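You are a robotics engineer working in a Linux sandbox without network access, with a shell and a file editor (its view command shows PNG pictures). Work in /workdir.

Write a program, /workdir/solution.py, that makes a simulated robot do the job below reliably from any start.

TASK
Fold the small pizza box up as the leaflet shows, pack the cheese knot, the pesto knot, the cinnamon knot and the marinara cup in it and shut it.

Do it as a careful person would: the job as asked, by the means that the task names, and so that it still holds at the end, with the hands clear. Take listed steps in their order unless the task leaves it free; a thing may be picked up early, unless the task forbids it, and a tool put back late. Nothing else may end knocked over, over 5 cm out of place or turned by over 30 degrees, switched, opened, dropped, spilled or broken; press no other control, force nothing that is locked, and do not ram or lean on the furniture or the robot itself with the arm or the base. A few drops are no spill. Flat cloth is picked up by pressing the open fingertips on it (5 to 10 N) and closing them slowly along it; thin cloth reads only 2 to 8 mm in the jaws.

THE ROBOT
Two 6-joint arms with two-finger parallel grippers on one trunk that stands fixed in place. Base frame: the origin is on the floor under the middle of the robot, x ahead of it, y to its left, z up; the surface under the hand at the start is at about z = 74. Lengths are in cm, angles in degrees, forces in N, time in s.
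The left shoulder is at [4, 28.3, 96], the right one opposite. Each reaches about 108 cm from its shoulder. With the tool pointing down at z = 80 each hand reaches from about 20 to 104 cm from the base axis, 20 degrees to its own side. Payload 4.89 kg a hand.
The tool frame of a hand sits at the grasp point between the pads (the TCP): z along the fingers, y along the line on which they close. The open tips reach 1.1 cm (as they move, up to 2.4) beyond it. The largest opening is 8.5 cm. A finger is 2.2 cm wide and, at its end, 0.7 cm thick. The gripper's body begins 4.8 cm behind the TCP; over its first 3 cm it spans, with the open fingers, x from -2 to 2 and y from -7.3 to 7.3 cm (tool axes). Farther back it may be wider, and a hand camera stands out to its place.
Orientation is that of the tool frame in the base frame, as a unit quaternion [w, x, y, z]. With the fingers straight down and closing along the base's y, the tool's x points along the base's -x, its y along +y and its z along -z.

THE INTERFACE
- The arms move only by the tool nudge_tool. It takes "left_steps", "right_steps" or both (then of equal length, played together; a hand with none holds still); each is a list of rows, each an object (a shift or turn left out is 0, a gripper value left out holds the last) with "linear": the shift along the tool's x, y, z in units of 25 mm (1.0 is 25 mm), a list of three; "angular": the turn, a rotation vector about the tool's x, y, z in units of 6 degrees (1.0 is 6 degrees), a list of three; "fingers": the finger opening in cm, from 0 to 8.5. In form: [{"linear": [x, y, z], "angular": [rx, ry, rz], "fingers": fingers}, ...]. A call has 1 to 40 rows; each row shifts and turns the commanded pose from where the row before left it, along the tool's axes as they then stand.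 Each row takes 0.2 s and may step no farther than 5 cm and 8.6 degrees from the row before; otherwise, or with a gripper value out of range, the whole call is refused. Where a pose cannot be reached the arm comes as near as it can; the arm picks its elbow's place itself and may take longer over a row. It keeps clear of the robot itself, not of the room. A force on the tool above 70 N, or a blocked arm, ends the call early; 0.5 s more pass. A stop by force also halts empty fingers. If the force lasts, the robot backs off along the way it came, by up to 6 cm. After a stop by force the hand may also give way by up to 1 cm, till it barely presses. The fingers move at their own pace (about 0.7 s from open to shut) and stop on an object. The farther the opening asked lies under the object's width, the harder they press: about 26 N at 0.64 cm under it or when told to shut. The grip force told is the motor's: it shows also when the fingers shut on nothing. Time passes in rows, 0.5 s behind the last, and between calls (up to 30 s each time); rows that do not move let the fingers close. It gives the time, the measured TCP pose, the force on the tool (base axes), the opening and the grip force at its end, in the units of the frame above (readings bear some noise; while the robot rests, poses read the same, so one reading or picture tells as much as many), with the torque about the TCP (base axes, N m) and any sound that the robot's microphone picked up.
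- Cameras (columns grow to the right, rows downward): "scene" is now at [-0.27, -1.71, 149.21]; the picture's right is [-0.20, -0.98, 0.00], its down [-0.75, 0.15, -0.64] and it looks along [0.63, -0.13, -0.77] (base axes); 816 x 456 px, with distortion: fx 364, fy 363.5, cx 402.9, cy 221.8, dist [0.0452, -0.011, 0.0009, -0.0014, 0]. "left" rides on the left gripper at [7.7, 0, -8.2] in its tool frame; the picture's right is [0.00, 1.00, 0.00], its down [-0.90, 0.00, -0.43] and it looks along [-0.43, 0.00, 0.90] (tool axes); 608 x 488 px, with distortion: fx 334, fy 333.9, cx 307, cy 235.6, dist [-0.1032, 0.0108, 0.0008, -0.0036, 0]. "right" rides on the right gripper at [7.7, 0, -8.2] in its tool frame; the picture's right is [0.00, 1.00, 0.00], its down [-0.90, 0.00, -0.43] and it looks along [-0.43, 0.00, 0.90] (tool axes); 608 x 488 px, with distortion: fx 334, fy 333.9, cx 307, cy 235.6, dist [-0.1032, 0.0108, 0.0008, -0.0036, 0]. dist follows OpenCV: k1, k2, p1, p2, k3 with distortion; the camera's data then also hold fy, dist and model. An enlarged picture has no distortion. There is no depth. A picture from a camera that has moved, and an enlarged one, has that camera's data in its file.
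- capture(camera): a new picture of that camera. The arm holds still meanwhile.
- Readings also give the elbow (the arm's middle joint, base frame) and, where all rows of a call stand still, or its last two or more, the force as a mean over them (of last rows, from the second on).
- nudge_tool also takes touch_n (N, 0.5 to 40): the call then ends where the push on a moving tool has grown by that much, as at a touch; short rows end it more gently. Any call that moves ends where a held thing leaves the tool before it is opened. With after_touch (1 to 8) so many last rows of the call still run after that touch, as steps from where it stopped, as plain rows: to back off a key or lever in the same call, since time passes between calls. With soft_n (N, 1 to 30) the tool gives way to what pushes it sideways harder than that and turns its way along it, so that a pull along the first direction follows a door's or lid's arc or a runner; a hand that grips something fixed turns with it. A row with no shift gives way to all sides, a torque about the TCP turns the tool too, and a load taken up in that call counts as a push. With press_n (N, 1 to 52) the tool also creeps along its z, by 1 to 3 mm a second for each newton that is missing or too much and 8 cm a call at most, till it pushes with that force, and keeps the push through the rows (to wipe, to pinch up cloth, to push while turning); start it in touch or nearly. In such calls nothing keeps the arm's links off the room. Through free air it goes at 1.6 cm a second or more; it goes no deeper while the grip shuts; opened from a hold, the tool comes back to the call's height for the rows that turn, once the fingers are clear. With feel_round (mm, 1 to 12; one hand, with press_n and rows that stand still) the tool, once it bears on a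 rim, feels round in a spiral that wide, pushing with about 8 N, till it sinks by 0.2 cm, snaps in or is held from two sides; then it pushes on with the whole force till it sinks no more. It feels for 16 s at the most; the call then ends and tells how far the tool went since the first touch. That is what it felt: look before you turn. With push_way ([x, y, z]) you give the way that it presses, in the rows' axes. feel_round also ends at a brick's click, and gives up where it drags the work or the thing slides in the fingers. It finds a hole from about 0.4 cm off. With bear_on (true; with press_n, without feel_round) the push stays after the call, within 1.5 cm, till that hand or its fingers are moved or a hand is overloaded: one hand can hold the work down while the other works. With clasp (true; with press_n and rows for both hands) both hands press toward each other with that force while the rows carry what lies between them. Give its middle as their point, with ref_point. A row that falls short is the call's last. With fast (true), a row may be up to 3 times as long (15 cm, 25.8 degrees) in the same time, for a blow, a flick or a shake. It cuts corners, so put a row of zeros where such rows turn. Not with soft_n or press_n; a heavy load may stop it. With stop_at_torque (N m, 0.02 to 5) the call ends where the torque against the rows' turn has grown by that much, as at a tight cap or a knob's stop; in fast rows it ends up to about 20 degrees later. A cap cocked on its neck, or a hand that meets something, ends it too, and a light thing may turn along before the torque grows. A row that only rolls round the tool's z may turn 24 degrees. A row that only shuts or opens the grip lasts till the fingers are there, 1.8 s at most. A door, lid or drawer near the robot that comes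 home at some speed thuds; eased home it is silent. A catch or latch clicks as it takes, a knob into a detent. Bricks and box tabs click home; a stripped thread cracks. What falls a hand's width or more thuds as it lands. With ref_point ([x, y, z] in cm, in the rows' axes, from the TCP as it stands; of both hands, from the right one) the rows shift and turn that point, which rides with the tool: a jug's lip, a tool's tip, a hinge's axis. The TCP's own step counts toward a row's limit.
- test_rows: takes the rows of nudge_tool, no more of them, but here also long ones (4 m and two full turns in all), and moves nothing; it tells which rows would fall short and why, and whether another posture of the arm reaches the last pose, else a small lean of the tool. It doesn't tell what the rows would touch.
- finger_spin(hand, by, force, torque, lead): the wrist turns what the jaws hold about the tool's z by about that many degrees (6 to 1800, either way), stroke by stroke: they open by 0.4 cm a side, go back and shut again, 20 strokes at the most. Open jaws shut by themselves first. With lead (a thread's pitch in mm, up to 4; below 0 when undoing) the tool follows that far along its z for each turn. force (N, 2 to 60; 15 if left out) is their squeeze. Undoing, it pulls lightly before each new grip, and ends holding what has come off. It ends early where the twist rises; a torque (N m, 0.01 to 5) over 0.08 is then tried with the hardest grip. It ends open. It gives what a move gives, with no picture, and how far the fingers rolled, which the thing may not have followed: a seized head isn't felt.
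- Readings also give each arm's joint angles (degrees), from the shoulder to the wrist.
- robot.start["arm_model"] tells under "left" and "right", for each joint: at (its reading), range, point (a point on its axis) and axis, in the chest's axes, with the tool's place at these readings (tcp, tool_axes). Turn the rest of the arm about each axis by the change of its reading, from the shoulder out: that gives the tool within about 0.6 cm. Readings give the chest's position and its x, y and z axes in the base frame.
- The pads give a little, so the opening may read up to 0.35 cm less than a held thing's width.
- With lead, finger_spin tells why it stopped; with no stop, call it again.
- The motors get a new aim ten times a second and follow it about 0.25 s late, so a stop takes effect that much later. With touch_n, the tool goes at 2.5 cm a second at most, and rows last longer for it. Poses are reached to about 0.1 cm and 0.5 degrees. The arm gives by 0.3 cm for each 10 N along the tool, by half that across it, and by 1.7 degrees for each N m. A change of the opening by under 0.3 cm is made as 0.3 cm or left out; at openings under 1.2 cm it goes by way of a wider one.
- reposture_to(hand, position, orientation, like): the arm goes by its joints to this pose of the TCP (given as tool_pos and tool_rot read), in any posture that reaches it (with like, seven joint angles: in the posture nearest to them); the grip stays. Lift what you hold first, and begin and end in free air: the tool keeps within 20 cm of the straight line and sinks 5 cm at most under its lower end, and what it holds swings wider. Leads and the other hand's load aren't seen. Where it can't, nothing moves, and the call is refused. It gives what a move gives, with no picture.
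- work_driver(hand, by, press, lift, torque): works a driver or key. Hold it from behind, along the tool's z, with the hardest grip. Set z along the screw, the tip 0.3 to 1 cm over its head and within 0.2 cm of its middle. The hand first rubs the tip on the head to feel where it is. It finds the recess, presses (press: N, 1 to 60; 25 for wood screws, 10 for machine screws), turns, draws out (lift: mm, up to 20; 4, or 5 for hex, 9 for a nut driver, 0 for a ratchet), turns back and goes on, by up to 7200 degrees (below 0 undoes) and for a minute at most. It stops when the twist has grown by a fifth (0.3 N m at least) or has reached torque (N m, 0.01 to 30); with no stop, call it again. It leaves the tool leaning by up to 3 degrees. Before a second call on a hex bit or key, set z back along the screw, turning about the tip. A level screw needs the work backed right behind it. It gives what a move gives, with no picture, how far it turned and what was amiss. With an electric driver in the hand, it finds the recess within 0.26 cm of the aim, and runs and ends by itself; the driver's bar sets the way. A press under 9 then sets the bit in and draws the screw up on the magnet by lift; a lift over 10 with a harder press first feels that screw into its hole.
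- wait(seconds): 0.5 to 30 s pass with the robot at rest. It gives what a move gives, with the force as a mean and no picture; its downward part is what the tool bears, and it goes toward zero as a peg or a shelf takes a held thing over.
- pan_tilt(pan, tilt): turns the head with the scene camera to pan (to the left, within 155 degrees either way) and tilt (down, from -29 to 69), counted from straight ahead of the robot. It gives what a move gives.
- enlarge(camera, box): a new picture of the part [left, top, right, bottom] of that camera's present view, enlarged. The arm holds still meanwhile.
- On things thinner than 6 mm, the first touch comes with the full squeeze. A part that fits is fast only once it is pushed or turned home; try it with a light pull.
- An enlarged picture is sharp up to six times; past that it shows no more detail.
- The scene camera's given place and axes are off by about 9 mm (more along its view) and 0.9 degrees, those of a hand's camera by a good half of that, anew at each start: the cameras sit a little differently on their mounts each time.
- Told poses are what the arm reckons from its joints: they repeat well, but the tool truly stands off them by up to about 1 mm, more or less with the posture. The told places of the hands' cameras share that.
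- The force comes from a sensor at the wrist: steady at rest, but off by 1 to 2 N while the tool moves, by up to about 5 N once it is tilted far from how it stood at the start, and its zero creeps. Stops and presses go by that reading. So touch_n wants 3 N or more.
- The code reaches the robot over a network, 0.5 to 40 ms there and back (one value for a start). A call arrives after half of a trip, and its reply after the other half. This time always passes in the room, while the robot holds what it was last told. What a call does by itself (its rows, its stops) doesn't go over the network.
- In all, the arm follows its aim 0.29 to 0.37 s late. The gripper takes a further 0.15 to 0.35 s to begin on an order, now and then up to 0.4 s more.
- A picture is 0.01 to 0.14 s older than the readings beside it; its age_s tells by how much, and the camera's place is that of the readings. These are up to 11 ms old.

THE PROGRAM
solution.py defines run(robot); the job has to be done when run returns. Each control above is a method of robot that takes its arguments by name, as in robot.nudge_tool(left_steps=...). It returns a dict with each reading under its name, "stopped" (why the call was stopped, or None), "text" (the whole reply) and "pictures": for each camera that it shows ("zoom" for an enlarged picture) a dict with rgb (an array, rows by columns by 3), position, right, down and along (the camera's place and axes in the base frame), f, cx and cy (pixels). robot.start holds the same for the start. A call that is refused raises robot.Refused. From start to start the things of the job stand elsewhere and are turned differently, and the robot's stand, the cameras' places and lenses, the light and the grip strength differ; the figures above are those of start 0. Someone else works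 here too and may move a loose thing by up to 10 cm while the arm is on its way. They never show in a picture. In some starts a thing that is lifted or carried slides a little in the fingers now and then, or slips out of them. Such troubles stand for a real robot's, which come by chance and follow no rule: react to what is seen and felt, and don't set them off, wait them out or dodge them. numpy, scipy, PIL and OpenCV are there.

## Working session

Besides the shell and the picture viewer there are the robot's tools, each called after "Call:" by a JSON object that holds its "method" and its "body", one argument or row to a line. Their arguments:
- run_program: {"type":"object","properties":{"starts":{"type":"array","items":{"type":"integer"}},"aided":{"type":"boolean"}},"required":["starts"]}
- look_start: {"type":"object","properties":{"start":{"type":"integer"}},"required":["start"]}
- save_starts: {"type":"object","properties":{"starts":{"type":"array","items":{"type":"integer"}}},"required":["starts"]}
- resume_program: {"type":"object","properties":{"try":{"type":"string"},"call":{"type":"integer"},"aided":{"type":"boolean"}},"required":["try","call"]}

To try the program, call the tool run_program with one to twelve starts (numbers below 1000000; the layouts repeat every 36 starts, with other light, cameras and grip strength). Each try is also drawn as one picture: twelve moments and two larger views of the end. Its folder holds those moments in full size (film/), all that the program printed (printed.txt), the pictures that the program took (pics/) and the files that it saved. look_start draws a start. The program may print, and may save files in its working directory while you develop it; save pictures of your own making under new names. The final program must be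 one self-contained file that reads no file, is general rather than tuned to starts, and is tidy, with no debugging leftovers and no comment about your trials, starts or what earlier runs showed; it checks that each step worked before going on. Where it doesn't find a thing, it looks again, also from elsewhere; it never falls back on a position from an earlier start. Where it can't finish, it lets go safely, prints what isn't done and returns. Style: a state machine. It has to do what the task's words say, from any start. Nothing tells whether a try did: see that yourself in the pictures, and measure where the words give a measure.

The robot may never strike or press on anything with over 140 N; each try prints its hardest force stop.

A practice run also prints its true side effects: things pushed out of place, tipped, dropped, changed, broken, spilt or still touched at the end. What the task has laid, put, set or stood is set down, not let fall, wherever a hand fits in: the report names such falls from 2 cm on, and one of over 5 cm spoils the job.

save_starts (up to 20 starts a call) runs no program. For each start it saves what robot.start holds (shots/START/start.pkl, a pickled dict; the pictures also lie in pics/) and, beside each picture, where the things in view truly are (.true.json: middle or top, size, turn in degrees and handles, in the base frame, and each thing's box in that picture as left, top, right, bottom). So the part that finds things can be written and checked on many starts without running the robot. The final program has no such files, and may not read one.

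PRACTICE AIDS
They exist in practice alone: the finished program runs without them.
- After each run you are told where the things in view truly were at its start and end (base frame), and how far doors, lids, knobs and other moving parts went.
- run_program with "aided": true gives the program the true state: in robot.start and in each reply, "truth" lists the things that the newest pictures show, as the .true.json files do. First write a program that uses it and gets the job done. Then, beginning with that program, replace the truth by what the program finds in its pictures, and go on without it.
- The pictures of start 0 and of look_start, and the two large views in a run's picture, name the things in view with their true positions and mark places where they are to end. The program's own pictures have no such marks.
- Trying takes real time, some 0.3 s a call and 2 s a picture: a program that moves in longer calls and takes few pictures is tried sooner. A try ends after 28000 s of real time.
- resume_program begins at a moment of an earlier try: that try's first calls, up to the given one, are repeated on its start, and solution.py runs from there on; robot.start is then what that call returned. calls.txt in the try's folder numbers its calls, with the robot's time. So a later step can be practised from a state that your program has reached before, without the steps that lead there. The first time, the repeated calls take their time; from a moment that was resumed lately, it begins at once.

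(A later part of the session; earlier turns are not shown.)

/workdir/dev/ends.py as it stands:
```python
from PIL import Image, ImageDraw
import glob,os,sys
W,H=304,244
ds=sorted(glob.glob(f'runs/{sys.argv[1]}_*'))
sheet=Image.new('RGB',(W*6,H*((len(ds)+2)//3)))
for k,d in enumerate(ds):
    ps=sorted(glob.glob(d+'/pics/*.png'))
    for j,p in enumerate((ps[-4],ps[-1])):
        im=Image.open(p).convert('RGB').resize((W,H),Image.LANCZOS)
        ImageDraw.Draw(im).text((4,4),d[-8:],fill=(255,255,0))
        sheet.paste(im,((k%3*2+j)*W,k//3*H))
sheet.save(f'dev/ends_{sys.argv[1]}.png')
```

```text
truly, parts that move: small pizza box right back ear turns from 90 (shut) to 0 (open) degrees: 0 at the start, -68.5 to 163.5 on the way, 91.5 at the end; small pizza box right side turns from 90 (shut) to 0 (open) degrees: 0 at the start, 0 to 157.9 on the way, 90.1 at the end; small pizza box right lid wing turns from 90 (shut) to 0 (open) degrees: 0 at the start, 0 to 157.2 on the way, 91 at the end; small pizza box right front ear turns from 90 (shut) to 0 (open) degrees: -0 at the start, -68.6 to 164.7 on the way, 89.6 at the end; small pizza box back wall turns from 90 (shut) to 0 (open) degrees: -0 at the start, -1 to 90.5 on the way, 87.7 at the end; small pizza box lid turns from 90 (shut) to 0 (open) degrees: 0 at the start, -1.5 to 92.2 on the way, 92.2 at the end; small pizza box front wall turns from 90 (shut) to 0 (open) degrees: -0 at the start, -0 to 90.5 on the way, 89.5 at the end; small pizza box inner wall turns from 90 (shut) to 0 (open) degrees: -0 at the start, -0 to 105.3 on the way, 86.3 at the end
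fold panel: stopped in row 14 (left hand): the force on the tool passed its limit at 70 N (the readings are from after the stop); the commanded pose is now the measured one

start 437: the program ran to its end; ended at 1121 s after 466 calls; force stops 1, the hardest at 70 N; side effects: none; picture: runs/074_start437/film.png
truly, at the start (base frame, cm): small pizza box middle [78.0, -23.2, 74.1], turned 166.0 degrees; cheese knot middle [82.9, 13.7, 75.7], turned -44.0 degrees; small pizza box inside top [77.9, -23.4, 74.3], turned 166.0 degrees; pesto knot middle [89.0, 7.9, 75.7], turned 6.0 degrees; cinnamon knot middle [88.7, 19.8, 75.7], turned 56.0 degrees; marinara cup middle [94.8, 14.0, 75.7], turned -44.0 degrees; small pizza box back wall middle [75.0, -35.1, 74.1], turned to -0.0 degrees (shut 90.0, open 0.0); small pizza box lid middle [72.2, -46.5, 74.1], turned to 0.0 degrees (shut 90.0, open 0.0); small pizza box right back ear middle [63.7, -32.2, 74.1], turned to 0.0 degrees (shut 90.0, open 0.0); small pizza box right lid wing middle [61.7, -44.2, 74.1], turned to 0.0 degrees (shut 90.0, open 0.0); small pizza box left lid wing middle [82.5, -49.4, 74.1], turned to 0.0 degrees (shut 90.0, open 0.0); small pizza box left back ear middle [86.4, -37.9, 74.1], turned to 0.0 degrees (shut 90.0, open 0.0); small pizza box lid flap middle [69.5, -57.4, 74.1], turned to 0.0 degrees (shut 90.0, open 0.0); small pizza box right side middle [66.6, -20.4, 74.1], turned to 0.0 degrees (shut 90.0, open 0.0); order tray middle [88.8, 13.9, 74.6], turned -44.0 degrees; small pizza box left side middle [89.3, -26.1, 74.1], turned to 0.0 degrees (shut 90.0, open 0.0)
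truly, at the end (base frame, cm): small pizza box inside top [72.1, -4.3, 74.3], turned -154.0 degrees; small pizza box lid middle [72.3, -4.7, 78.9], turned to 93.6 degrees (shut 90.0, open 0.0); small pizza box wall top middle [67.9, 4.2, 79.2], turned to 93.1 degrees (shut 90.0, open 0.0); small pizza box right lid wing middle [64.4, -8.3, 76.9], turned to 91.6 degrees (shut 90.0, open 0.0); small pizza box right side middle [63.8, -8.2, 76.7], turned to 90.7 degrees (shut 90.0, open 0.0); small pizza box inner wall middle [68.0, 3.9, 76.7], turned to 86.1 degrees (shut 90.0, open 0.0); small pizza box lid flap middle [68.2, 3.5, 76.5], turned to 86.2 degrees (shut 90.0, open 0.0); small pizza box back wall middle [76.3, -12.9, 76.7], turned to 88.4 degrees (shut 90.0, open 0.0); small pizza box front wall middle [67.7, 4.5, 76.7], turned to 89.5 degrees (shut 90.0, open 0.0); small pizza box left lid wing middle [79.9, -0.6, 76.9], turned to 91.5 degrees (shut 90.0, open 0.0); small pizza box left side middle [80.2, -0.1, 76.7], turned to 90.8 degrees (shut 90.0, open 0.0); order tray middle [88.8, 13.9, 74.6], turned -44.0 degrees
truly, parts that move: small pizza box back wall turns from 90 (shut) to 0 (open) degrees: -0 at the start, -0.1 to 90.6 on the way, 88.4 at the end; small pizza box lid turns from 90 (shut) to 0 (open) degrees: 0 at the start, 0 to 93.6 on the way, 93.6 at the end; small pizza box right back ear turns from 90 (shut) to 0 (open) degrees: 0 at the start, -68.2 to 165.3 on the way, 93.5 at the end; small pizza box right lid wing turns from 90 (shut) to 0 (open) degrees: 0 at the start, 0 to 157.7 on the way, 91.6 at the end; small pizza box left lid wing turns from 90 (shut) to 0 (open) degrees: 0 at the start, 0 to 157.8 on the way, 91.5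 at the end; small pizza box left back ear turns from 90 (shut) to 0 (open) degrees: 0 at the start, -68.3 to 164.9 on the way, 93.2 at the end; small pizza box lid flap turns from 90 (shut) to 0 (open) degrees: 0 at the start, 0 to 120.5 on the way, 86.2 at the end; small pizza box right side turns from 90 (shut) to 0 (open) degrees: 0 at the start, 0 to 157.8 on the way, 90.7 at the end
fold panel: stopped in row 12 (right hand): the force on the tool passed its limit at 70 N (the readings are from after the stop); the commanded pose is now the measured one

start 439: the program ran to its end; ended at 1103 s after 467 calls; force stops 0; side effects: none; picture: runs/074_start439/film.png
truly, at the start (base frame, cm): small pizza box middle [50.4, -53.0, 74.1], turned -170.0 degrees; cheese knot middle [62.0, -10.8, 75.7], turned 176.0 degrees; small pizza box inside top [50.5, -53.1, 74.3], turned -170.0 degrees; pesto knot middle [53.7, -10.2, 75.7], turned -134.0 degrees; cinnamon knot middle [61.5, -19.1, 75.7], turned -84.0 degrees; marinara cup middle [53.1, -18.6, 75.7], turned 176.0 degrees; small pizza box right side middle [38.9, -55.0, 74.1], turned to 0.0 degrees (shut 90.0, open 0.0); small pizza box back wall middle [52.6, -65.0, 74.1], turned to -0.0 degrees (shut 90.0, open 0.0); small pizza box right back ear middle [41.1, -67.0, 74.1], turned to 0.0 degrees (shut 90.0, open 0.0); order tray middle [57.6, -14.7, 74.6], turned 176.0 degrees; small pizza box left side middle [62.0, -50.9, 74.1], turned to 0.0 degrees (shut 90.0, open 0.0); small pizza box front wall middle [48.3, -40.9, 74.1], turned to -0.0 degrees (shut 90.0, open 0.0); small pizza box left back ear middle [64.1, -62.9, 74.1], turned to 0.0 degrees (shut 90.0, open 0.0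); small pizza box right front ear middle [36.8, -43.0, 74.1], turned to -0.0 degrees (shut 90.0, open 0.0); small pizza box lid middle [54.7, -76.5, 74.1], turned to 0.0 degrees (shut 90.0, open 0.0); small pizza box wall top middle [47.8, -38.1, 74.1], turned to -0.0 degrees (shut 90.0, open 0.0)
truly, at the end (base frame, cm): small pizza box middle [44.0, -42.3, 74.1], turned -150.0 degrees; cheese knot middle [42.8, -47.3, 75.6], turned -171.0 degrees; small pizza box inside top [44.0, -42.5, 74.3], turned -150.0 degrees; pesto knot middle [48.6, -43.7, 75.6], turned -123.0 degrees; cinnamon knot middle [39.6, -41.3, 75.6], turned -93.0 degrees; marinara cup middle [45.4, -37.8, 75.6], turned 172.0 degrees; small pizza box wall top middle [39.2, -34.3, 79.2], turned to 93.0 degrees (shut 90.0, open 0.0); small pizza box front wall middle [39.1, -34.0, 76.7], turned to 89.5 degrees (shut 90.0, open 0.0); small pizza box lid flap middle [39.6, -35.0, 77.1], turned to 87.4 degrees (shut 90.0, open 0.0); small pizza box inner wall middle [39.4, -34.6, 76.7], turned to 86.2 degrees (shut 90.0, open 0.0); small pizza box lid middle [44.3, -42.9, 79.2], turned to 92.3 degrees (shut 90.0, open 0.0); small pizza box left lid wing middle [51.6, -38.3, 77.2], turned to 91.5 degrees (shut 90.0, open 0.0); small pizza box left side middle [51.8, -37.7, 76.7], turned to 91.3 degrees (shut 90.0, open 0.0); small pizza box left back ear middle [54.0, -47.1, 76.6], turned to 93.5 degrees (shut 90.0, open 0.0); small pizza box back wall middle [48.9, -50.8, 76.7], turned to 87.9 degrees (shut 90.0, open 0.0); small pizza box right lid wing middle [36.7, -47.0, 77.2], turned to 91.3 degrees (shut 90.0, open 0.0)
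truly, parts that move: small pizza box right side turns from 90 (shut) to 0 (open) degrees: 0 at the start, 0 to 159.8 on the way, 90.1 at the end; small pizza box back wall turns from 90 (shut) to 0 (open) degrees: -0 at the start, -0.7 to 90.6 on the way, 87.9 at the end; small pizza box right back ear turns from 90 (shut) to 0 (open) degrees: 0 at the start, -74.7 to 165.1 on the way, 92.6 at the end; small pizza box left side turns from 90 (shut) to 0 (open) degrees: 0 at the start, 0 to 158.8 on the way, 91.3 at the end; small pizza box front wall turns from 90 (shut) to 0 (open) degrees: -0 at the start, -0 to 90.5 on the way, 89.5 at the end; small pizza box left back ear turns from 90 (shut) to 0 (open) degrees: 0 at the start, -71.4 to 166.5 on the way, 93.5 at the end; small pizza box right front ear turns from 90 (shut) to 0 (open) degrees: -0 at the start, -74.7 to 162.2 on the way, 89.6 at the end; small pizza box lid turns from 90 (shut) to 0 (open) degrees: 0 at the start, 0 to 92.3 on the way, 92.3 at the end

start 441: the program ran to its end; ended at 1252 s after 515 calls; force stops 0; side effects: none; picture: runs/074_start441/film.png
truly, at the start (base frame, cm): small pizza box middle [36.6, -57.8, 74.1], turned -178.0 degrees; cheese knot middle [49.4, -16.8, 75.7], turned 156.0 degrees; small pizza box inside top [36.6, -58.0, 74.3], turned -178.0 degrees; pesto knot middle [41.7, -13.3, 75.7], turned -154.0 degrees; cinnamon knot middle [45.9, -24.4, 75.7], turned -104.0 degrees; marinara cup middle [38.3, -21.0, 75.7], turned 156.0 degrees; small pizza box front wall middle [36.1, -45.6, 74.1], turned to -0.0 degrees (shut 90.0, open 0.0); small pizza box wall top middle [36.0, -42.7, 74.1], turned to -0.0 degrees (shut 90.0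, open 0.0); small pizza box left side middle [48.3, -57.4, 74.1], turned to 0.0 degrees (shut 90.0, open 0.0); small pizza box inner wall middle [35.9, -39.9, 74.1], turned to 0.0 degrees (shut 90.0, open 0.0); small pizza box right side middle [24.9, -58.3, 74.1], turned to 0.0 degrees (shut 90.0, open 0.0); small pizza box left front ear middle [47.8, -45.2, 74.1], turned to -0.0 degrees (shut 90.0, open 0.0); order tray middle [43.8, -18.9, 74.6], turned 156.0 degrees; small pizza box right front ear middle [24.4, -46.0, 74.1], turned to -0.0 degrees (shut 90.0, open 0.0); small pizza box back wall middle [37.0, -70.1, 74.1], turned to -0.0 degrees (shut 90.0, open 0.0); small pizza box left back ear middle [48.7, -69.6, 74.1], turned to 0.0 degrees (shut 90.0, open 0.0)
truly, at the end (base frame, cm): small pizza box middle [47.6, -50.6, 74.1], turned 155.0 degrees; cheese knot middle [43.2, -52.7, 75.6], turned 154.0 degrees; small pizza box inside top [47.5, -50.7, 74.3], turned 155.0 degrees; pesto knot middle [49.3, -55.2, 75.6], turned -154.0 degrees; cinnamon knot middle [46.0, -46.4, 75.6], turned -106.0 degrees; marinara cup middle [52.1, -49.1, 75.6], turned 159.0 degrees; small pizza box wall top middle [51.5, -42.1, 79.2], turned to 92.3 degrees (shut 90.0, open 0.0); small pizza box front wall middle [51.7, -41.8, 76.7], turned to 89.5 degrees (shut 90.0, open 0.0); small pizza box lid flap middle [51.2, -42.9, 77.1], turned to 87.6 degrees (shut 90.0, open 0.0); small pizza box inner wall middle [51.4, -42.5, 76.7], turned to 86.9 degrees (shut 90.0, open 0.0); small pizza box lid middle [47.3, -51.2, 79.2], turned to 92.2 degrees (shut 90.0, open 0.0); small pizza box left lid wing middle [55.3, -54.6, 77.2], turned to 91.7 degrees (shut 90.0, open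 0.0); small pizza box left side middle [55.8, -54.4, 76.7], turned to 91.2 degrees (shut 90.0, open 0.0); small pizza box left back ear middle [49.4, -61.5, 76.6], turned to 94.2 degrees (shut 90.0, open 0.0); small pizza box back wall middle [43.4, -59.4, 76.7], turned to 87.9 degrees (shut 90.0, open 0.0); small pizza box right lid wing middle [39.6, -47.2, 77.2], turned to 92.1 degrees (shut 90.0, open 0.0)
truly, parts that move: small pizza box front wall turns from 90 (shut) to 0 (open) degrees: -0 at the start, -0.1 to 90.5 on the way, 89.5 at the end; small pizza box wall top turns from 90 (shut) to 0 (open) degrees: -0 at the start, -0.2 to 97.5 on the way, 92.3 at the end; small pizza box left side turns from 90 (shut) to 0 (open) degrees: 0 at the start, 0 to 159.1 on the way, 91.2 at the end; small pizza box inner wall turns from 90 (shut) to 0 (open) degrees: 0 at the start, 0 to 98.8 on the way, 86.9 at the end; small pizza box right side turns from 90 (shut) to 0 (open) degrees: 0 at the start, 0 to 159.8 on the way, 90.2 at the end; small pizza box left front ear turns from 90 (shut) to 0 (open) degrees: -0 at the start, -72.6 to 165.8 on the way, 89.6 at the end; small pizza box right front ear turns from 90 (shut) to 0 (open) degrees: -0 at the start, -74.7 to 166.3 on the way, 89.6 at the end; small pizza box back wall turns from 90 (shut) to 0 (open) degrees: -0 at the start, -2.1 to 90.6 on the way, 87.9 at the end

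start 442: the program ran to its end; ended at 1100 s after 466 calls; force stops 0; side effects: none; picture: runs/074_start442/film.png
truly, at the start (base frame, cm): small pizza box middle [48.9, -48.4, 74.1], turned 162.0 degrees; cheese knot middle [38.2, -22.4, 75.7], turned 12.0 degrees; small pizza box inside top [48.8, -48.5, 74.3], turned 162.0 degrees; pesto knot middle [46.4, -20.6, 75.7], turned 62.0 degrees; cinnamon knot middle [36.4, -14.1, 75.7], turned 112.0 degrees; marinara cup middle [44.6, -12.4, 75.7], turned 12.0 degrees; small pizza box back wall middle [45.1, -60.0, 74.1], turned to -0.0 degrees (shut 90.0, open 0.0); small pizza box right back ear middle [34.0, -56.3, 74.1], turned to 0.0 degrees (shut 90.0, open 0.0); small pizza box lid middle [41.5, -71.1, 74.1], turned to 0.0 degrees (shut 90.0, open 0.0); small pizza box right lid wing middle [31.2, -68.1, 74.1], turned to 0.0 degrees (shut 90.0, open 0.0); small pizza box right side middle [37.8, -44.7, 74.1], turned to 0.0 degrees (shut 90.0, open 0.0); small pizza box left back ear middle [56.2, -63.6, 74.1], turned to 0.0 degrees (shut 90.0, open 0.0); small pizza box left lid wing middle [51.5, -74.8, 74.1], turned to 0.0 degrees (shut 90.0, open 0.0); small pizza box left side middle [60.0, -52.0, 74.1], turned to 0.0 degrees (shut 90.0, open 0.0); order tray middle [41.4, -17.4, 74.6], turned 12.0 degrees; small pizza box lid flap middle [38.0, -81.8, 74.1], turned to 0.0 degrees (shut 90.0, open 0.0)
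truly, at the end (base frame, cm): small pizza box middle [63.9, -28.0, 74.1], turned 147.0 degrees; cheese knot middle [59.2, -29.0, 75.6], turned -5.0 degrees; small pizza box inside top [63.9, -28.1, 74.3], turned 147.0 degrees; pesto knot middle [64.9, -32.9, 75.6], turned 63.0 degrees; cinnamon knot middle [62.8, -23.5, 75.6], turned 113.0 degrees; marinara cup middle [68.7, -27.1, 75.6], turned 12.0 degrees; small pizza box wall top middle [69.0, -20.1, 79.2], turned to 91.5 degrees (shut 90.0, open 0.0); small pizza box front wall middle [69.2, -19.8, 76.7], turned to 89.4 degrees (shut 90.0, open 0.0); small pizza box lid flap middle [68.6, -20.8, 77.1], turned to 87.7 degrees (shut 90.0, open 0.0); small pizza box lid middle [63.6, -28.5, 79.2], turned to 92.1 degrees (shut 90.0, open 0.0); small pizza box inner wall middle [68.8, -20.4, 76.7], turned to 87.7 degrees (shut 90.0, open 0.0); small pizza box right lid wing middle [56.5, -23.6, 77.2], turned to 92.2 degrees (shut 90.0, open 0.0); small pizza box right side middle [56.3, -23.0, 76.7], turned to 90.2 degrees (shut 90.0, open 0.0); small pizza box right back ear middle [53.6, -32.3, 76.7], turned to 90.8 degrees (shut 90.0, open 0.0); small pizza box back wall middle [58.6, -36.2, 76.7], turned to 87.9 degrees (shut 90.0, open 0.0); small pizza box left lid wing middle [71.0, -32.9, 77.2], turned to 92.3 degrees (shut 90.0, open 0.0)
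truly, parts that move: small pizza box back wall turns from 90 (shut) to 0 (open) degrees: -0 at the start, -0.7 to 90.5 on the way, 87.9 at the end; small pizza box right back ear turns from 90 (shut) to 0 (open) degrees: 0 at the start, -68.1 to 161.2 on the way, 90.8 at the end; small pizza box lid turns from 90 (shut) to 0 (open) degrees: 0 at the start, 0 to 92.1 on the way, 92.1 at the end; small pizza box right lid wing turns from 90 (shut) to 0 (open) degrees: 0 at the start, 0 to 159 on the way, 92.2 at the end; small pizza box right side turns from 90 (shut) to 0 (open) degrees: 0 at the start, 0 to 157.8 on the way, 90.2 at the end; small pizza box left back ear turns from 90 (shut) to 0 (open) degrees: 0 at the start, -69.7 to 166.4 on the way, 93.2 at the end; small pizza box left lid wing turns from 90 (shut) to 0 (open) degrees: 0 at the start, 0 to 159.1 on the way, 92.3 at the end; small pizza box left side turns from 90 (shut) to 0 (open) degrees: 0 at the start, 0 to 158.3 on the way, 89.9 at the end

start 449: the program ran to its end; ended at 1143 s after 491 calls; force stops 0; side effects: none; picture: runs/074_start449/film.png
truly, at the start (base frame, cm): small pizza box middle [44.5, -56.4, 74.1], turned 164.0 degrees; cheese knot middle [34.1, -27.2, 75.7], turned 17.0 degrees; small pizza box inside top [44.4, -56.6, 74.3], turned 164.0 degrees; pesto knot middle [42.1, -24.8, 75.7], turned 67.0 degrees; cinnamon knot middle [31.6, -19.2, 75.7], turned 117.0 degrees; marinara cup middle [39.6, -16.7, 75.7], turned 17.0 degrees; small pizza box back wall middle [41.0, -68.1, 74.1], turned to -0.0 degrees (shut 90.0, open 0.0); small pizza box left side middle [55.7, -59.7, 74.1], turned to 0.0 degrees (shut 90.0, open 0.0); small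 pizza box right side middle [33.2, -53.1, 74.1], turned to 0.0 degrees (shut 90.0, open 0.0); small pizza box left back ear middle [52.2, -71.4, 74.1], turned to 0.0 degrees (shut 90.0, open 0.0); small pizza box front wall middle [47.9, -44.7, 74.1], turned to -0.0 degrees (shut 90.0, open 0.0); small pizza box right back ear middle [29.8, -64.8, 74.1], turned to 0.0 degrees (shut 90.0, open 0.0); order tray middle [36.8, -22.0, 74.6], turned 17.0 degrees; small pizza box wall top middle [48.7, -41.9, 74.1], turned to -0.0 degrees (shut 90.0, open 0.0); small pizza box left front ear middle [59.1, -48.0, 74.1], turned to -0.0 degrees (shut 90.0, open 0.0); small pizza box right front ear middle [36.7, -41.3, 74.1], turned to -0.0 degrees (shut 90.0, open 0.0)
truly, at the end (base frame, cm): small pizza box middle [43.4, -46.3, 74.1], turned -151.0 degrees; cheese knot middle [42.0, -51.0, 75.6], turned 7.0 degrees; small pizza box inside top [43.5, -46.5, 74.3], turned -151.0 degrees; pesto knot middle [48.3, -47.9, 75.6], turned 56.0 degrees; cinnamon knot middle [38.8, -44.9, 75.6], turned 107.0 degrees; marinara cup middle [45.0, -41.7, 75.6], turned 25.0 degrees; small pizza box wall top middle [38.9, -38.1, 79.2], turned to 91.4 degrees (shut 90.0, open 0.0); small pizza box front wall middle [38.7, -37.8, 76.7], turned to 89.4 degrees (shut 90.0, open 0.0); small pizza box lid flap middle [39.3, -38.8, 77.0], turned to 87.3 degrees (shut 90.0, open 0.0); small pizza box inner wall middle [39.1, -38.5, 76.7], turned to 87.8 degrees (shut 90.0, open 0.0); order tray middle [36.8, -22.0, 74.6], turned 17.0 degrees; small pizza box lid middle [43.8, -46.9, 79.2], turned to 92.5 degrees (shut 90.0, open 0.0); small pizza box left lid wing middle [51.2, -42.4, 77.2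], turned to 91.6 degrees (shut 90.0, open 0.0); small pizza box left side middle [51.4, -41.9, 76.7], turned to 90.0 degrees (shut 90.0, open 0.0); small pizza box left back ear middle [53.4, -51.3, 76.7], turned to 93.0 degrees (shut 90.0, open 0.0); small pizza box back wall middle [48.2, -54.8, 76.7], turned to 87.9 degrees (shut 90.0, open 0.0)
truly, parts that move: small pizza box back wall turns from 90 (shut) to 0 (open) degrees: -0 at the start, -0.7 to 90.5 on the way, 87.9 at the end; small pizza box left side turns from 90 (shut) to 0 (open) degrees: 0 at the start, 0 to 159.1 on the way, 90 at the end; small pizza box right side turns from 90 (shut) to 0 (open) degrees: 0 at the start, 0 to 159.1 on the way, 90.4 at the end; small pizza box left back ear turns from 90 (shut) to 0 (open) degrees: 0 at the start, -72.3 to 165.8 on the way, 93 at the end; small pizza box front wall turns from 90 (shut) to 0 (open) degrees: -0 at the start, -0 to 89.8 on the way, 89.4 at the end; small pizza box right back ear turns from 90 (shut) to 0 (open) degrees: 0 at the start, -72.6 to 161.8 on the way, 91.1 at the end; small pizza box wall top turns from 90 (shut) to 0 (open) degrees: -0 at the start, -0.1 to 97.2 on the way, 91.4 at the end; small pizza box left front ear turns from 90 (shut) to 0 (open) degrees: -0 at the start, -72.4 to 162.5 on the way, 89.6 at the end

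start 461: the program ran to its end; ended at 1060 s after 454 calls; force stops 0; side effects: none; picture: runs/074_start461/film.png
truly, at the start (base frame, cm): small pizza box middle [86.1, -20.6, 74.1], turned 43.0 degrees; cheese knot middle [37.8, 20.0, 75.7], turned -51.0 degrees; small pizza box inside top [86.0, -20.5, 74.3], turned 43.0 degrees; pesto knot middle [43.1, 13.5, 75.7], turned -1.0 degrees; cinnamon knot middle [44.4, 25.3, 75.7], turned 49.0 degrees; marinara cup middle [49.6, 18.8, 75.7], turned -51.0 degrees; small pizza box left lid wing middle [61.7, -10.2, 74.1], turned to 0.0 degrees (shut 90.0, open 0.0); small pizza box left back ear middle [69.3, -19.7, 74.1], turned to 0.0 degrees (shut 90.0, open 0.0); order tray middle [43.7, 19.4, 74.6], turned -51.0 degrees; small pizza box lid middle [69.8, -3.1, 74.1], turned to 0.0 degrees (shut 90.0, open 0.0); small pizza box lid flap middle [62.1, 5.1, 74.1], turned to 0.0 degrees (shut 90.0, open 0.0); box leaflet middle [94.9, 14.5, 87.3], turned -36.0 degrees; small pizza box back wall middle [77.8, -11.7, 74.1], turned to -0.0 degrees (shut 90.0, open 0.0); small pizza box left side middle [77.5, -28.6, 74.1], turned to 0.0 degrees (shut 90.0, open 0.0); small pizza box right lid wing middle [77.4, 4.4, 74.1], turned to 0.0 degrees (shut 90.0, open 0.0)
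truly, at the end (base frame, cm): small pizza box middle [67.1, -7.6, 74.1], turned -177.0 degrees; cheese knot middle [63.7, -11.4, 75.6], turned -65.0 degrees; small pizza box inside top [67.1, -7.8, 74.3], turned -177.0 degrees; pesto knot middle [70.5, -10.9, 75.6], turned 12.0 degrees; cinnamon knot middle [63.3, -4.5, 75.6], turned 59.0 degrees; marinara cup middle [70.1, -4.6, 75.6], turned -55.0 degrees; small pizza box wall top middle [66.6, 1.7, 79.2], turned to 90.7 degrees (shut 90.0, open 0.0); small pizza box front wall middle [66.6, 2.0, 76.7], turned to 89.4 degrees (shut 90.0, open 0.0); small pizza box lid flap middle [66.6, 0.9, 77.2], turned to 87.8 degrees (shut 90.0, open 0.0); small pizza box inner wall middle [66.6, 1.3, 76.7], turned to 88.5 degrees (shut 90.0, open 0.0); small pizza box lid middle [67.1, -8.3, 79.3], turned to 92.0 degrees (shut 90.0, open 0.0); small pizza box right lid wing middle [58.5, -8.4, 77.3], turned to 91.8 degrees (shut 90.0, open 0.0); small pizza box right side middle [57.9, -8.1, 76.7], turned to 90.2 degrees (shut 90.0, open 0.0); small pizza box right back ear middle [61.3, -17.2, 76.7], turned to 91.1 degrees (shut 90.0, open 0.0); small pizza box back wall middle [67.6, -17.4, 76.7], turned to 87.9 degrees (shut 90.0, open 0.0); small pizza box left lid wing middle [75.7, -7.5, 77.3], turned to 91.5 degrees (shut 90.0, open 0.0)
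truly, parts that move: small pizza box left lid wing turns from 90 (shut) to 0 (open) degrees: 0 at the start, 0 to 158 on the way, 91.5 at the end; small pizza box left back ear turns from 90 (shut) to 0 (open) degrees: 0 at the start, -68.1 to 166.9 on the way, 93.2 at the end; small pizza box lid turns from 90 (shut) to 0 (open) degrees: 0 at the start, 0 to 92 on the way, 92 at the end; small pizza box lid flap turns from 90 (shut) to 0 (open) degrees: 0 at the start, 0 to 122.7 on the way, 87.8 at the end; small pizza box back wall turns from 90 (shut) to 0 (open) degrees: -0 at the start, -0.8 to 90.5 on the way, 87.9 at the end; small pizza box left side turns from 90 (shut) to 0 (open) degrees: 0 at the start, 0 to 157.8 on the way, 90.6 at the end; small pizza box right lid wing turns from 90 (shut) to 0 (open) degrees: 0 at the start, 0 to 159 on the way, 91.8 at the end; small pizza box right back ear turns from 90 (shut) to 0 (open) degrees: 0 at the start, -68 to 161.6 on the way, 91.1 at the end

start 462: the program ran to its end; ended at 1262 s after 506 calls; force stops 0; side effects: none; picture: runs/074_start462/film.png
truly, at the start (base frame, cm): small pizza box middle [44.9, -64.5, 74.1], turned -171.0 degrees; cheese knot middle [41.7, -21.6, 75.7], turned 33.0 degrees; small pizza box inside top [44.9, -64.7, 74.3], turned -171.0 degrees; pesto knot middle [48.8, -17.0, 75.7], turned 83.0 degrees; cinnamon knot middle [37.1, -14.5, 75.7], turned 133.0 degrees; marinara cup middle [44.2, -10.0, 75.7], turned 33.0 degrees; small pizza box left front ear middle [54.5, -50.6, 74.1], turned to -0.0 degrees (shut 90.0, open 0.0); small pizza box left side middle [56.5, -62.7, 74.1], turned to 0.0 degrees (shut 90.0, open 0.0); small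 pizza box front wall middle [43.0, -52.4, 74.1], turned to -0.0 degrees (shut 90.0, open 0.0); small pizza box wall top middle [42.5, -49.6, 74.1], turned to -0.0 degrees (shut 90.0, open 0.0); small pizza box inner wall middle [42.1, -46.8, 74.1], turned to -0.0 degrees (shut 90.0, open 0.0); box leaflet middle [77.1, -52.2, 87.3], turned -103.0 degrees; small pizza box left back ear middle [58.3, -74.7, 74.1], turned to 0.0 degrees (shut 90.0, open 0.0); small pizza box back wall middle [46.8, -76.6, 74.1], turned to -0.0 degrees (shut 90.0, open 0.0); small pizza box right side middle [33.3, -66.3, 74.1], turned to 0.0 degrees (shut 90.0, open 0.0); order tray middle [42.9, -15.8, 74.6], turned 33.0 degrees
truly, at the end (base frame, cm): small pizza box middle [46.1, -49.2, 74.1], turned 150.0 degrees; cheese knot middle [41.2, -50.7, 75.6], turned 35.0 degrees; small pizza box inside top [46.0, -49.4, 74.3], turned 150.0 degrees; pesto knot middle [47.3, -54.3, 75.6], turned 87.0 degrees; cinnamon knot middle [44.8, -44.9, 75.6], turned 138.0 degrees; marinara cup middle [50.5, -48.4, 75.6], turned 25.0 degrees; small pizza box wall top middle [50.7, -41.1, 79.2], turned to 91.4 degrees (shut 90.0, open 0.0); small pizza box front wall middle [50.9, -40.8, 76.7], turned to 89.5 degrees (shut 90.0, open 0.0); small pizza box lid flap middle [50.3, -41.8, 77.2], turned to 87.7 degrees (shut 90.0, open 0.0); small pizza box inner wall middle [50.5, -41.4, 76.7], turned to 87.8 degrees (shut 90.0, open 0.0); small pizza box lid middle [45.8, -49.8, 79.3], turned to 92.0 degrees (shut 90.0, open 0.0); small pizza box left lid wing middle [53.5, -53.8, 77.3], turned to 91.9 degrees (shut 90.0, open 0.0); small pizza box left side middle [54.1, -53.7, 76.7], turned to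 90.8 degrees (shut 90.0, open 0.0); small pizza box left back ear middle [47.0, -60.3, 76.7], turned to 91.4 degrees (shut 90.0, open 0.0); small pizza box back wall middle [41.3, -57.7, 76.7], turned to 87.8 degrees (shut 90.0, open 0.0); small pizza box right lid wing middle [38.5, -45.3, 77.3], turned to 92.4 degrees (shut 90.0, open 0.0)
truly, parts that move: small pizza box left front ear turns from 90 (shut) to 0 (open) degrees: -0 at the start, -70.8 to 172 on the way, 89.6 at the end; small pizza box left side turns from 90 (shut) to 0 (open) degrees: 0 at the start, 0 to 158.6 on the way, 90.8 at the end; small pizza box front wall turns from 90 (shut) to 0 (open) degrees: -0 at the start, -0 to 90.5 on the way, 89.5 at the end; small pizza box wall top turns from 90 (shut) to 0 (open) degrees: -0 at the start, -0 to 97.6 on the way, 91.4 at the end; small pizza box inner wall turns from 90 (shut) to 0 (open) degrees: -0 at the start, -0 to 99 on the way, 87.8 at the end; small pizza box left back ear turns from 90 (shut) to 0 (open) degrees: 0 at the start, -70.8 to 162.1 on the way, 91.4 at the end; small pizza box back wall turns from 90 (shut) to 0 (open) degrees: -0 at the start, -0.9 to 90.5 on the way, 87.8 at the end; small pizza box right side turns from 90 (shut) to 0 (open) degrees: 0 at the start, 0 to 158.8 on the way, 90.9 at the end

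start 463: the program ran to its end; ended at 1228 s after 507 calls; force stops 0; side effects: none; picture: runs/074_start463/film.png
truly, at the start (base frame, cm): small pizza box middle [39.2, -57.2, 74.1], turned 158.0 degrees; cheese knot middle [57.3, -19.5, 75.7], turned 101.0 degrees; small pizza box inside top [39.1, -57.4, 74.3], turned 158.0 degrees; pesto knot middle [55.8, -11.2, 75.7], turned 151.0 degrees; cinnamon knot middle [49.1, -21.1, 75.7], turned -159.0 degrees; marinara cup middle [47.5, -12.8, 75.7], turned 101.0 degrees; small pizza box right front ear middle [33.0, -41.5, 74.1], turned to -0.0 degrees (shut 90.0, open 0.0); small pizza box front wall middle [43.9, -45.9, 74.1], turned to -0.0 degrees (shut 90.0, open 0.0); small pizza box right side middle [28.4, -52.8, 74.1], turned to 0.0 degrees (shut 90.0, open 0.0); small pizza box wall top middle [45.0, -43.2, 74.1], turned to -0.0 degrees (shut 90.0, open 0.0); small pizza box inner wall middle [46.0, -40.6, 74.1], turned to 0.0 degrees (shut 90.0, open 0.0); small pizza box left front ear middle [54.7, -50.3, 74.1], turned to -0.0 degrees (shut 90.0, open 0.0); small pizza box left side middle [50.0, -61.7, 74.1], turned to -0.0 degrees (shut 90.0, open 0.0); small pizza box right back ear middle [23.8, -64.0, 74.1], turned to 0.0 degrees (shut 90.0, open 0.0); small pizza box back wall middle [34.6, -68.5, 74.1], turned to -0.0 degrees (shut 90.0, open 0.0); order tray middle [52.4, -16.1, 74.6], turned 101.0 degrees
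truly, at the end (base frame, cm): small pizza box middle [39.7, -48.6, 74.1], turned -173.0 degrees; cheese knot middle [36.9, -52.7, 75.6], turned 98.0 degrees; small pizza box inside top [39.8, -48.8, 74.3], turned -173.0 degrees; pesto knot middle [43.5, -51.9, 75.6], turned 146.0 degrees; cinnamon knot middle [36.1, -45.8, 75.6], turned -164.0 degrees; marinara cup middle [42.8, -45.1, 75.6], turned 104.0 degrees; small pizza box wall top middle [38.6, -39.4, 79.3], turned to 88.5 degrees (shut 90.0, open 0.0); small pizza box front wall middle [38.5, -39.0, 76.7], turned to 89.4 degrees (shut 90.0, open 0.0); small pizza box inner wall middle [38.6, -39.7, 76.8], turned to 90.7 degrees (shut 90.0, open 0.0); small pizza box lid flap middle [38.7, -40.2, 76.5], turned to 86.2 degrees (shut 90.0, open 0.0); small pizza box lid middle [39.8, -49.3, 78.9], turned to 93.7 degrees (shut 90.0, open 0.0); small pizza box left lid wing middle [48.4, -47.9, 76.9], turned to 91.2 degrees (shut 90.0, open 0.0); small pizza box left side middle [48.8, -47.5, 76.7], turned to 90.4 degrees (shut 90.0, open 0.0); small pizza box left back ear middle [47.1, -57.1, 76.7], turned to 89.5 degrees (shut 90.0, open 0.0); small pizza box back wall middle [40.9, -58.3, 76.7], turned to 88.4 degrees (shut 90.0, open 0.0); small pizza box right lid wing middle [31.2, -50.1, 76.9], turned to 92.3 degrees (shut 90.0, open 0.0)
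truly, parts that move: small pizza box right front ear turns from 90 (shut) to 0 (open) degrees: -0 at the start, -71.9 to 162.4 on the way, 89.6 at the end; small pizza box front wall turns from 90 (shut) to 0 (open) degrees: -0 at the start, -0.4 to 90.3 on the way, 89.4 at the end; small pizza box right side turns from 90 (shut) to 0 (open) degrees: 0 at the start, 0 to 158.9 on the way, 90.9 at the end; small pizza box wall top turns from 90 (shut) to 0 (open) degrees: -0 at the start, -0 to 97.5 on the way, 88.5 at the end; small pizza box inner wall turns from 90 (shut) to 0 (open) degrees: 0 at the start, 0 to 109.9 on the way, 90.7 at the end; small pizza box left front ear turns from 90 (shut) to 0 (open) degrees: -0 at the start, -69.9 to 167.2 on the way, 89.6 at the end; small pizza box left side turns from 90 (shut) to 0 (open) degrees: -0 at the start, -0 to 158.3 on the way, 90.4 at the end; small pizza box right back ear turns from 90 (shut) to 0 (open) degrees: 0 at the start, -71.9 to 163.6 on the way, 92 at the end

start 470: the program ran to its end; ended at 1151 s after 476 calls; force stops 0; side effects: none; picture: runs/074_start470/film.png
truly, at the start (base frame, cm): small pizza box middle [48.3, -68.1, 74.1], turned -137.0 degrees; cheese knot middle [53.9, -9.1, 75.7], turned -138.0 degrees; small pizza box inside top [48.4, -68.2, 74.3], turned -137.0 degrees; pesto knot middle [47.7, -14.8, 75.7], turned -88.0 degrees; cinnamon knot middle [59.5, -15.4, 75.7], turned -38.0 degrees; marinara cup middle [53.3, -21.0, 75.7], turned -138.0 degrees; order tray middle [53.6, -15.1, 74.6], turned -138.0 degrees; small pizza box left side middle [56.9, -60.2, 74.1], turned to 0.0 degrees (shut 90.0, open 0.0); small pizza box front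 wall middle [40.0, -59.2, 74.1], turned to -0.0 degrees (shut 90.0, open 0.0); small pizza box left front ear middle [48.5, -51.2, 74.1], turned to -0.0 degrees (shut 90.0, open 0.0); small pizza box wall top middle [38.0, -57.0, 74.1], turned to -0.0 degrees (shut 90.0, open 0.0); small pizza box inner wall middle [36.1, -55.0, 74.1], turned to -0.0 degrees (shut 90.0, open 0.0); small pizza box back wall middle [56.6, -77.1, 74.1], turned to -0.0 degrees (shut 90.0, open 0.0); small pizza box right side middle [39.7, -76.1, 74.1], turned to 0.0 degrees (shut 90.0, open 0.0); small pizza box left back ear middle [65.2, -69.1, 74.1], turned to 0.0 degrees (shut 90.0, open 0.0); small pizza box right front ear middle [31.4, -67.1, 74.1], turned to -0.0 degrees (shut 90.0, open 0.0)
truly, at the end (base frame, cm): small pizza box middle [39.6, -37.0, 74.1], turned 179.0 degrees; cheese knot middle [36.2, -40.6, 75.6], turned -157.0 degrees; small pizza box inside top [39.6, -37.2, 74.3], turned 179.0 degrees; pesto knot middle [43.0, -40.7, 75.6], turned -85.0 degrees; cinnamon knot middle [36.1, -33.8, 75.6], turned -35.0 degrees; marinara cup middle [43.1, -33.9, 75.6], turned -131.0 degrees; small pizza box wall top middle [39.7, -27.6, 79.2], turned to 93.0 degrees (shut 90.0, open 0.0); small pizza box front wall middle [39.7, -27.3, 76.7], turned to 89.5 degrees (shut 90.0, open 0.0); small pizza box lid flap middle [39.7, -28.5, 77.1], turned to 87.3 degrees (shut 90.0, open 0.0); small pizza box inner wall middle [39.7, -28.0, 76.7], turned to 86.2 degrees (shut 90.0, open 0.0); small pizza box lid middle [39.6, -37.7, 79.2], turned to 92.4 degrees (shut 90.0, open 0.0); small pizza box left lid wing middle [48.3, -37.5, 77.2], turned to 91.1 degrees (shut 90.0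, open 0.0); small pizza box left side middle [48.8, -37.1, 76.7], turned to 90.0 degrees (shut 90.0, open 0.0); order tray middle [53.6, -15.1, 74.6], turned -138.0 degrees; small pizza box left back ear middle [45.8, -46.3, 76.7], turned to 92.1 degrees (shut 90.0, open 0.0); small pizza box back wall middle [39.5, -46.8, 76.7], turned to 87.8 degrees (shut 90.0, open 0.0)
truly, parts that move: small pizza box left side turns from 90 (shut) to 0 (open) degrees: 0 at the start, 0 to 157.1 on the way, 90 at the end; small pizza box front wall turns from 90 (shut) to 0 (open) degrees: -0 at the start, -0.6 to 90.5 on the way, 89.5 at the end; small pizza box left front ear turns from 90 (shut) to 0 (open) degrees: -0 at the start, -66 to 166.6 on the way, 89.6 at the end; small pizza box wall top turns from 90 (shut) to 0 (open) degrees: -0 at the start, -0 to 98.2 on the way, 93 at the end; small pizza box inner wall turns from 90 (shut) to 0 (open) degrees: -0 at the start, -1 to 103.7 on the way, 86.2 at the end; small pizza box back wall turns from 90 (shut) to 0 (open) degrees: -0 at the start, -0.6 to 90.5 on the way, 87.8 at the end; small pizza box right side turns from 90 (shut) to 0 (open) degrees: 0 at the start, 0 to 158.6 on the way, 90.7 at the end; small pizza box left back ear turns from 90 (shut) to 0 (open) degrees: 0 at the start, -66 to 164.5 on the way, 92.1 at the end
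```

```bash
cd /workdir && cmp solution.py dev/final_v4.py; for d in runs/074_*; do echo "$d: $(cat $d/printed.txt | cut -c1-140)"; done; python3 dev/ends.py 074
```

```text
runs/074_start434: 
runs/074_start435: 
runs/074_start436: fold panel: stopped in row 14 (left hand): the force on the tool passed its limit at 70 N (the readings are from after the stop); the comman
runs/074_start437: fold panel: stopped in row 12 (right hand): the force on the tool passed its limit at 70 N (the readings are from after the stop); the comma
runs/074_start439: 
runs/074_start441: 
runs/074_start442: 
runs/074_start449: 
runs/074_start461: 
runs/074_start462: 
runs/074_start463: 
runs/074_start470: 
```

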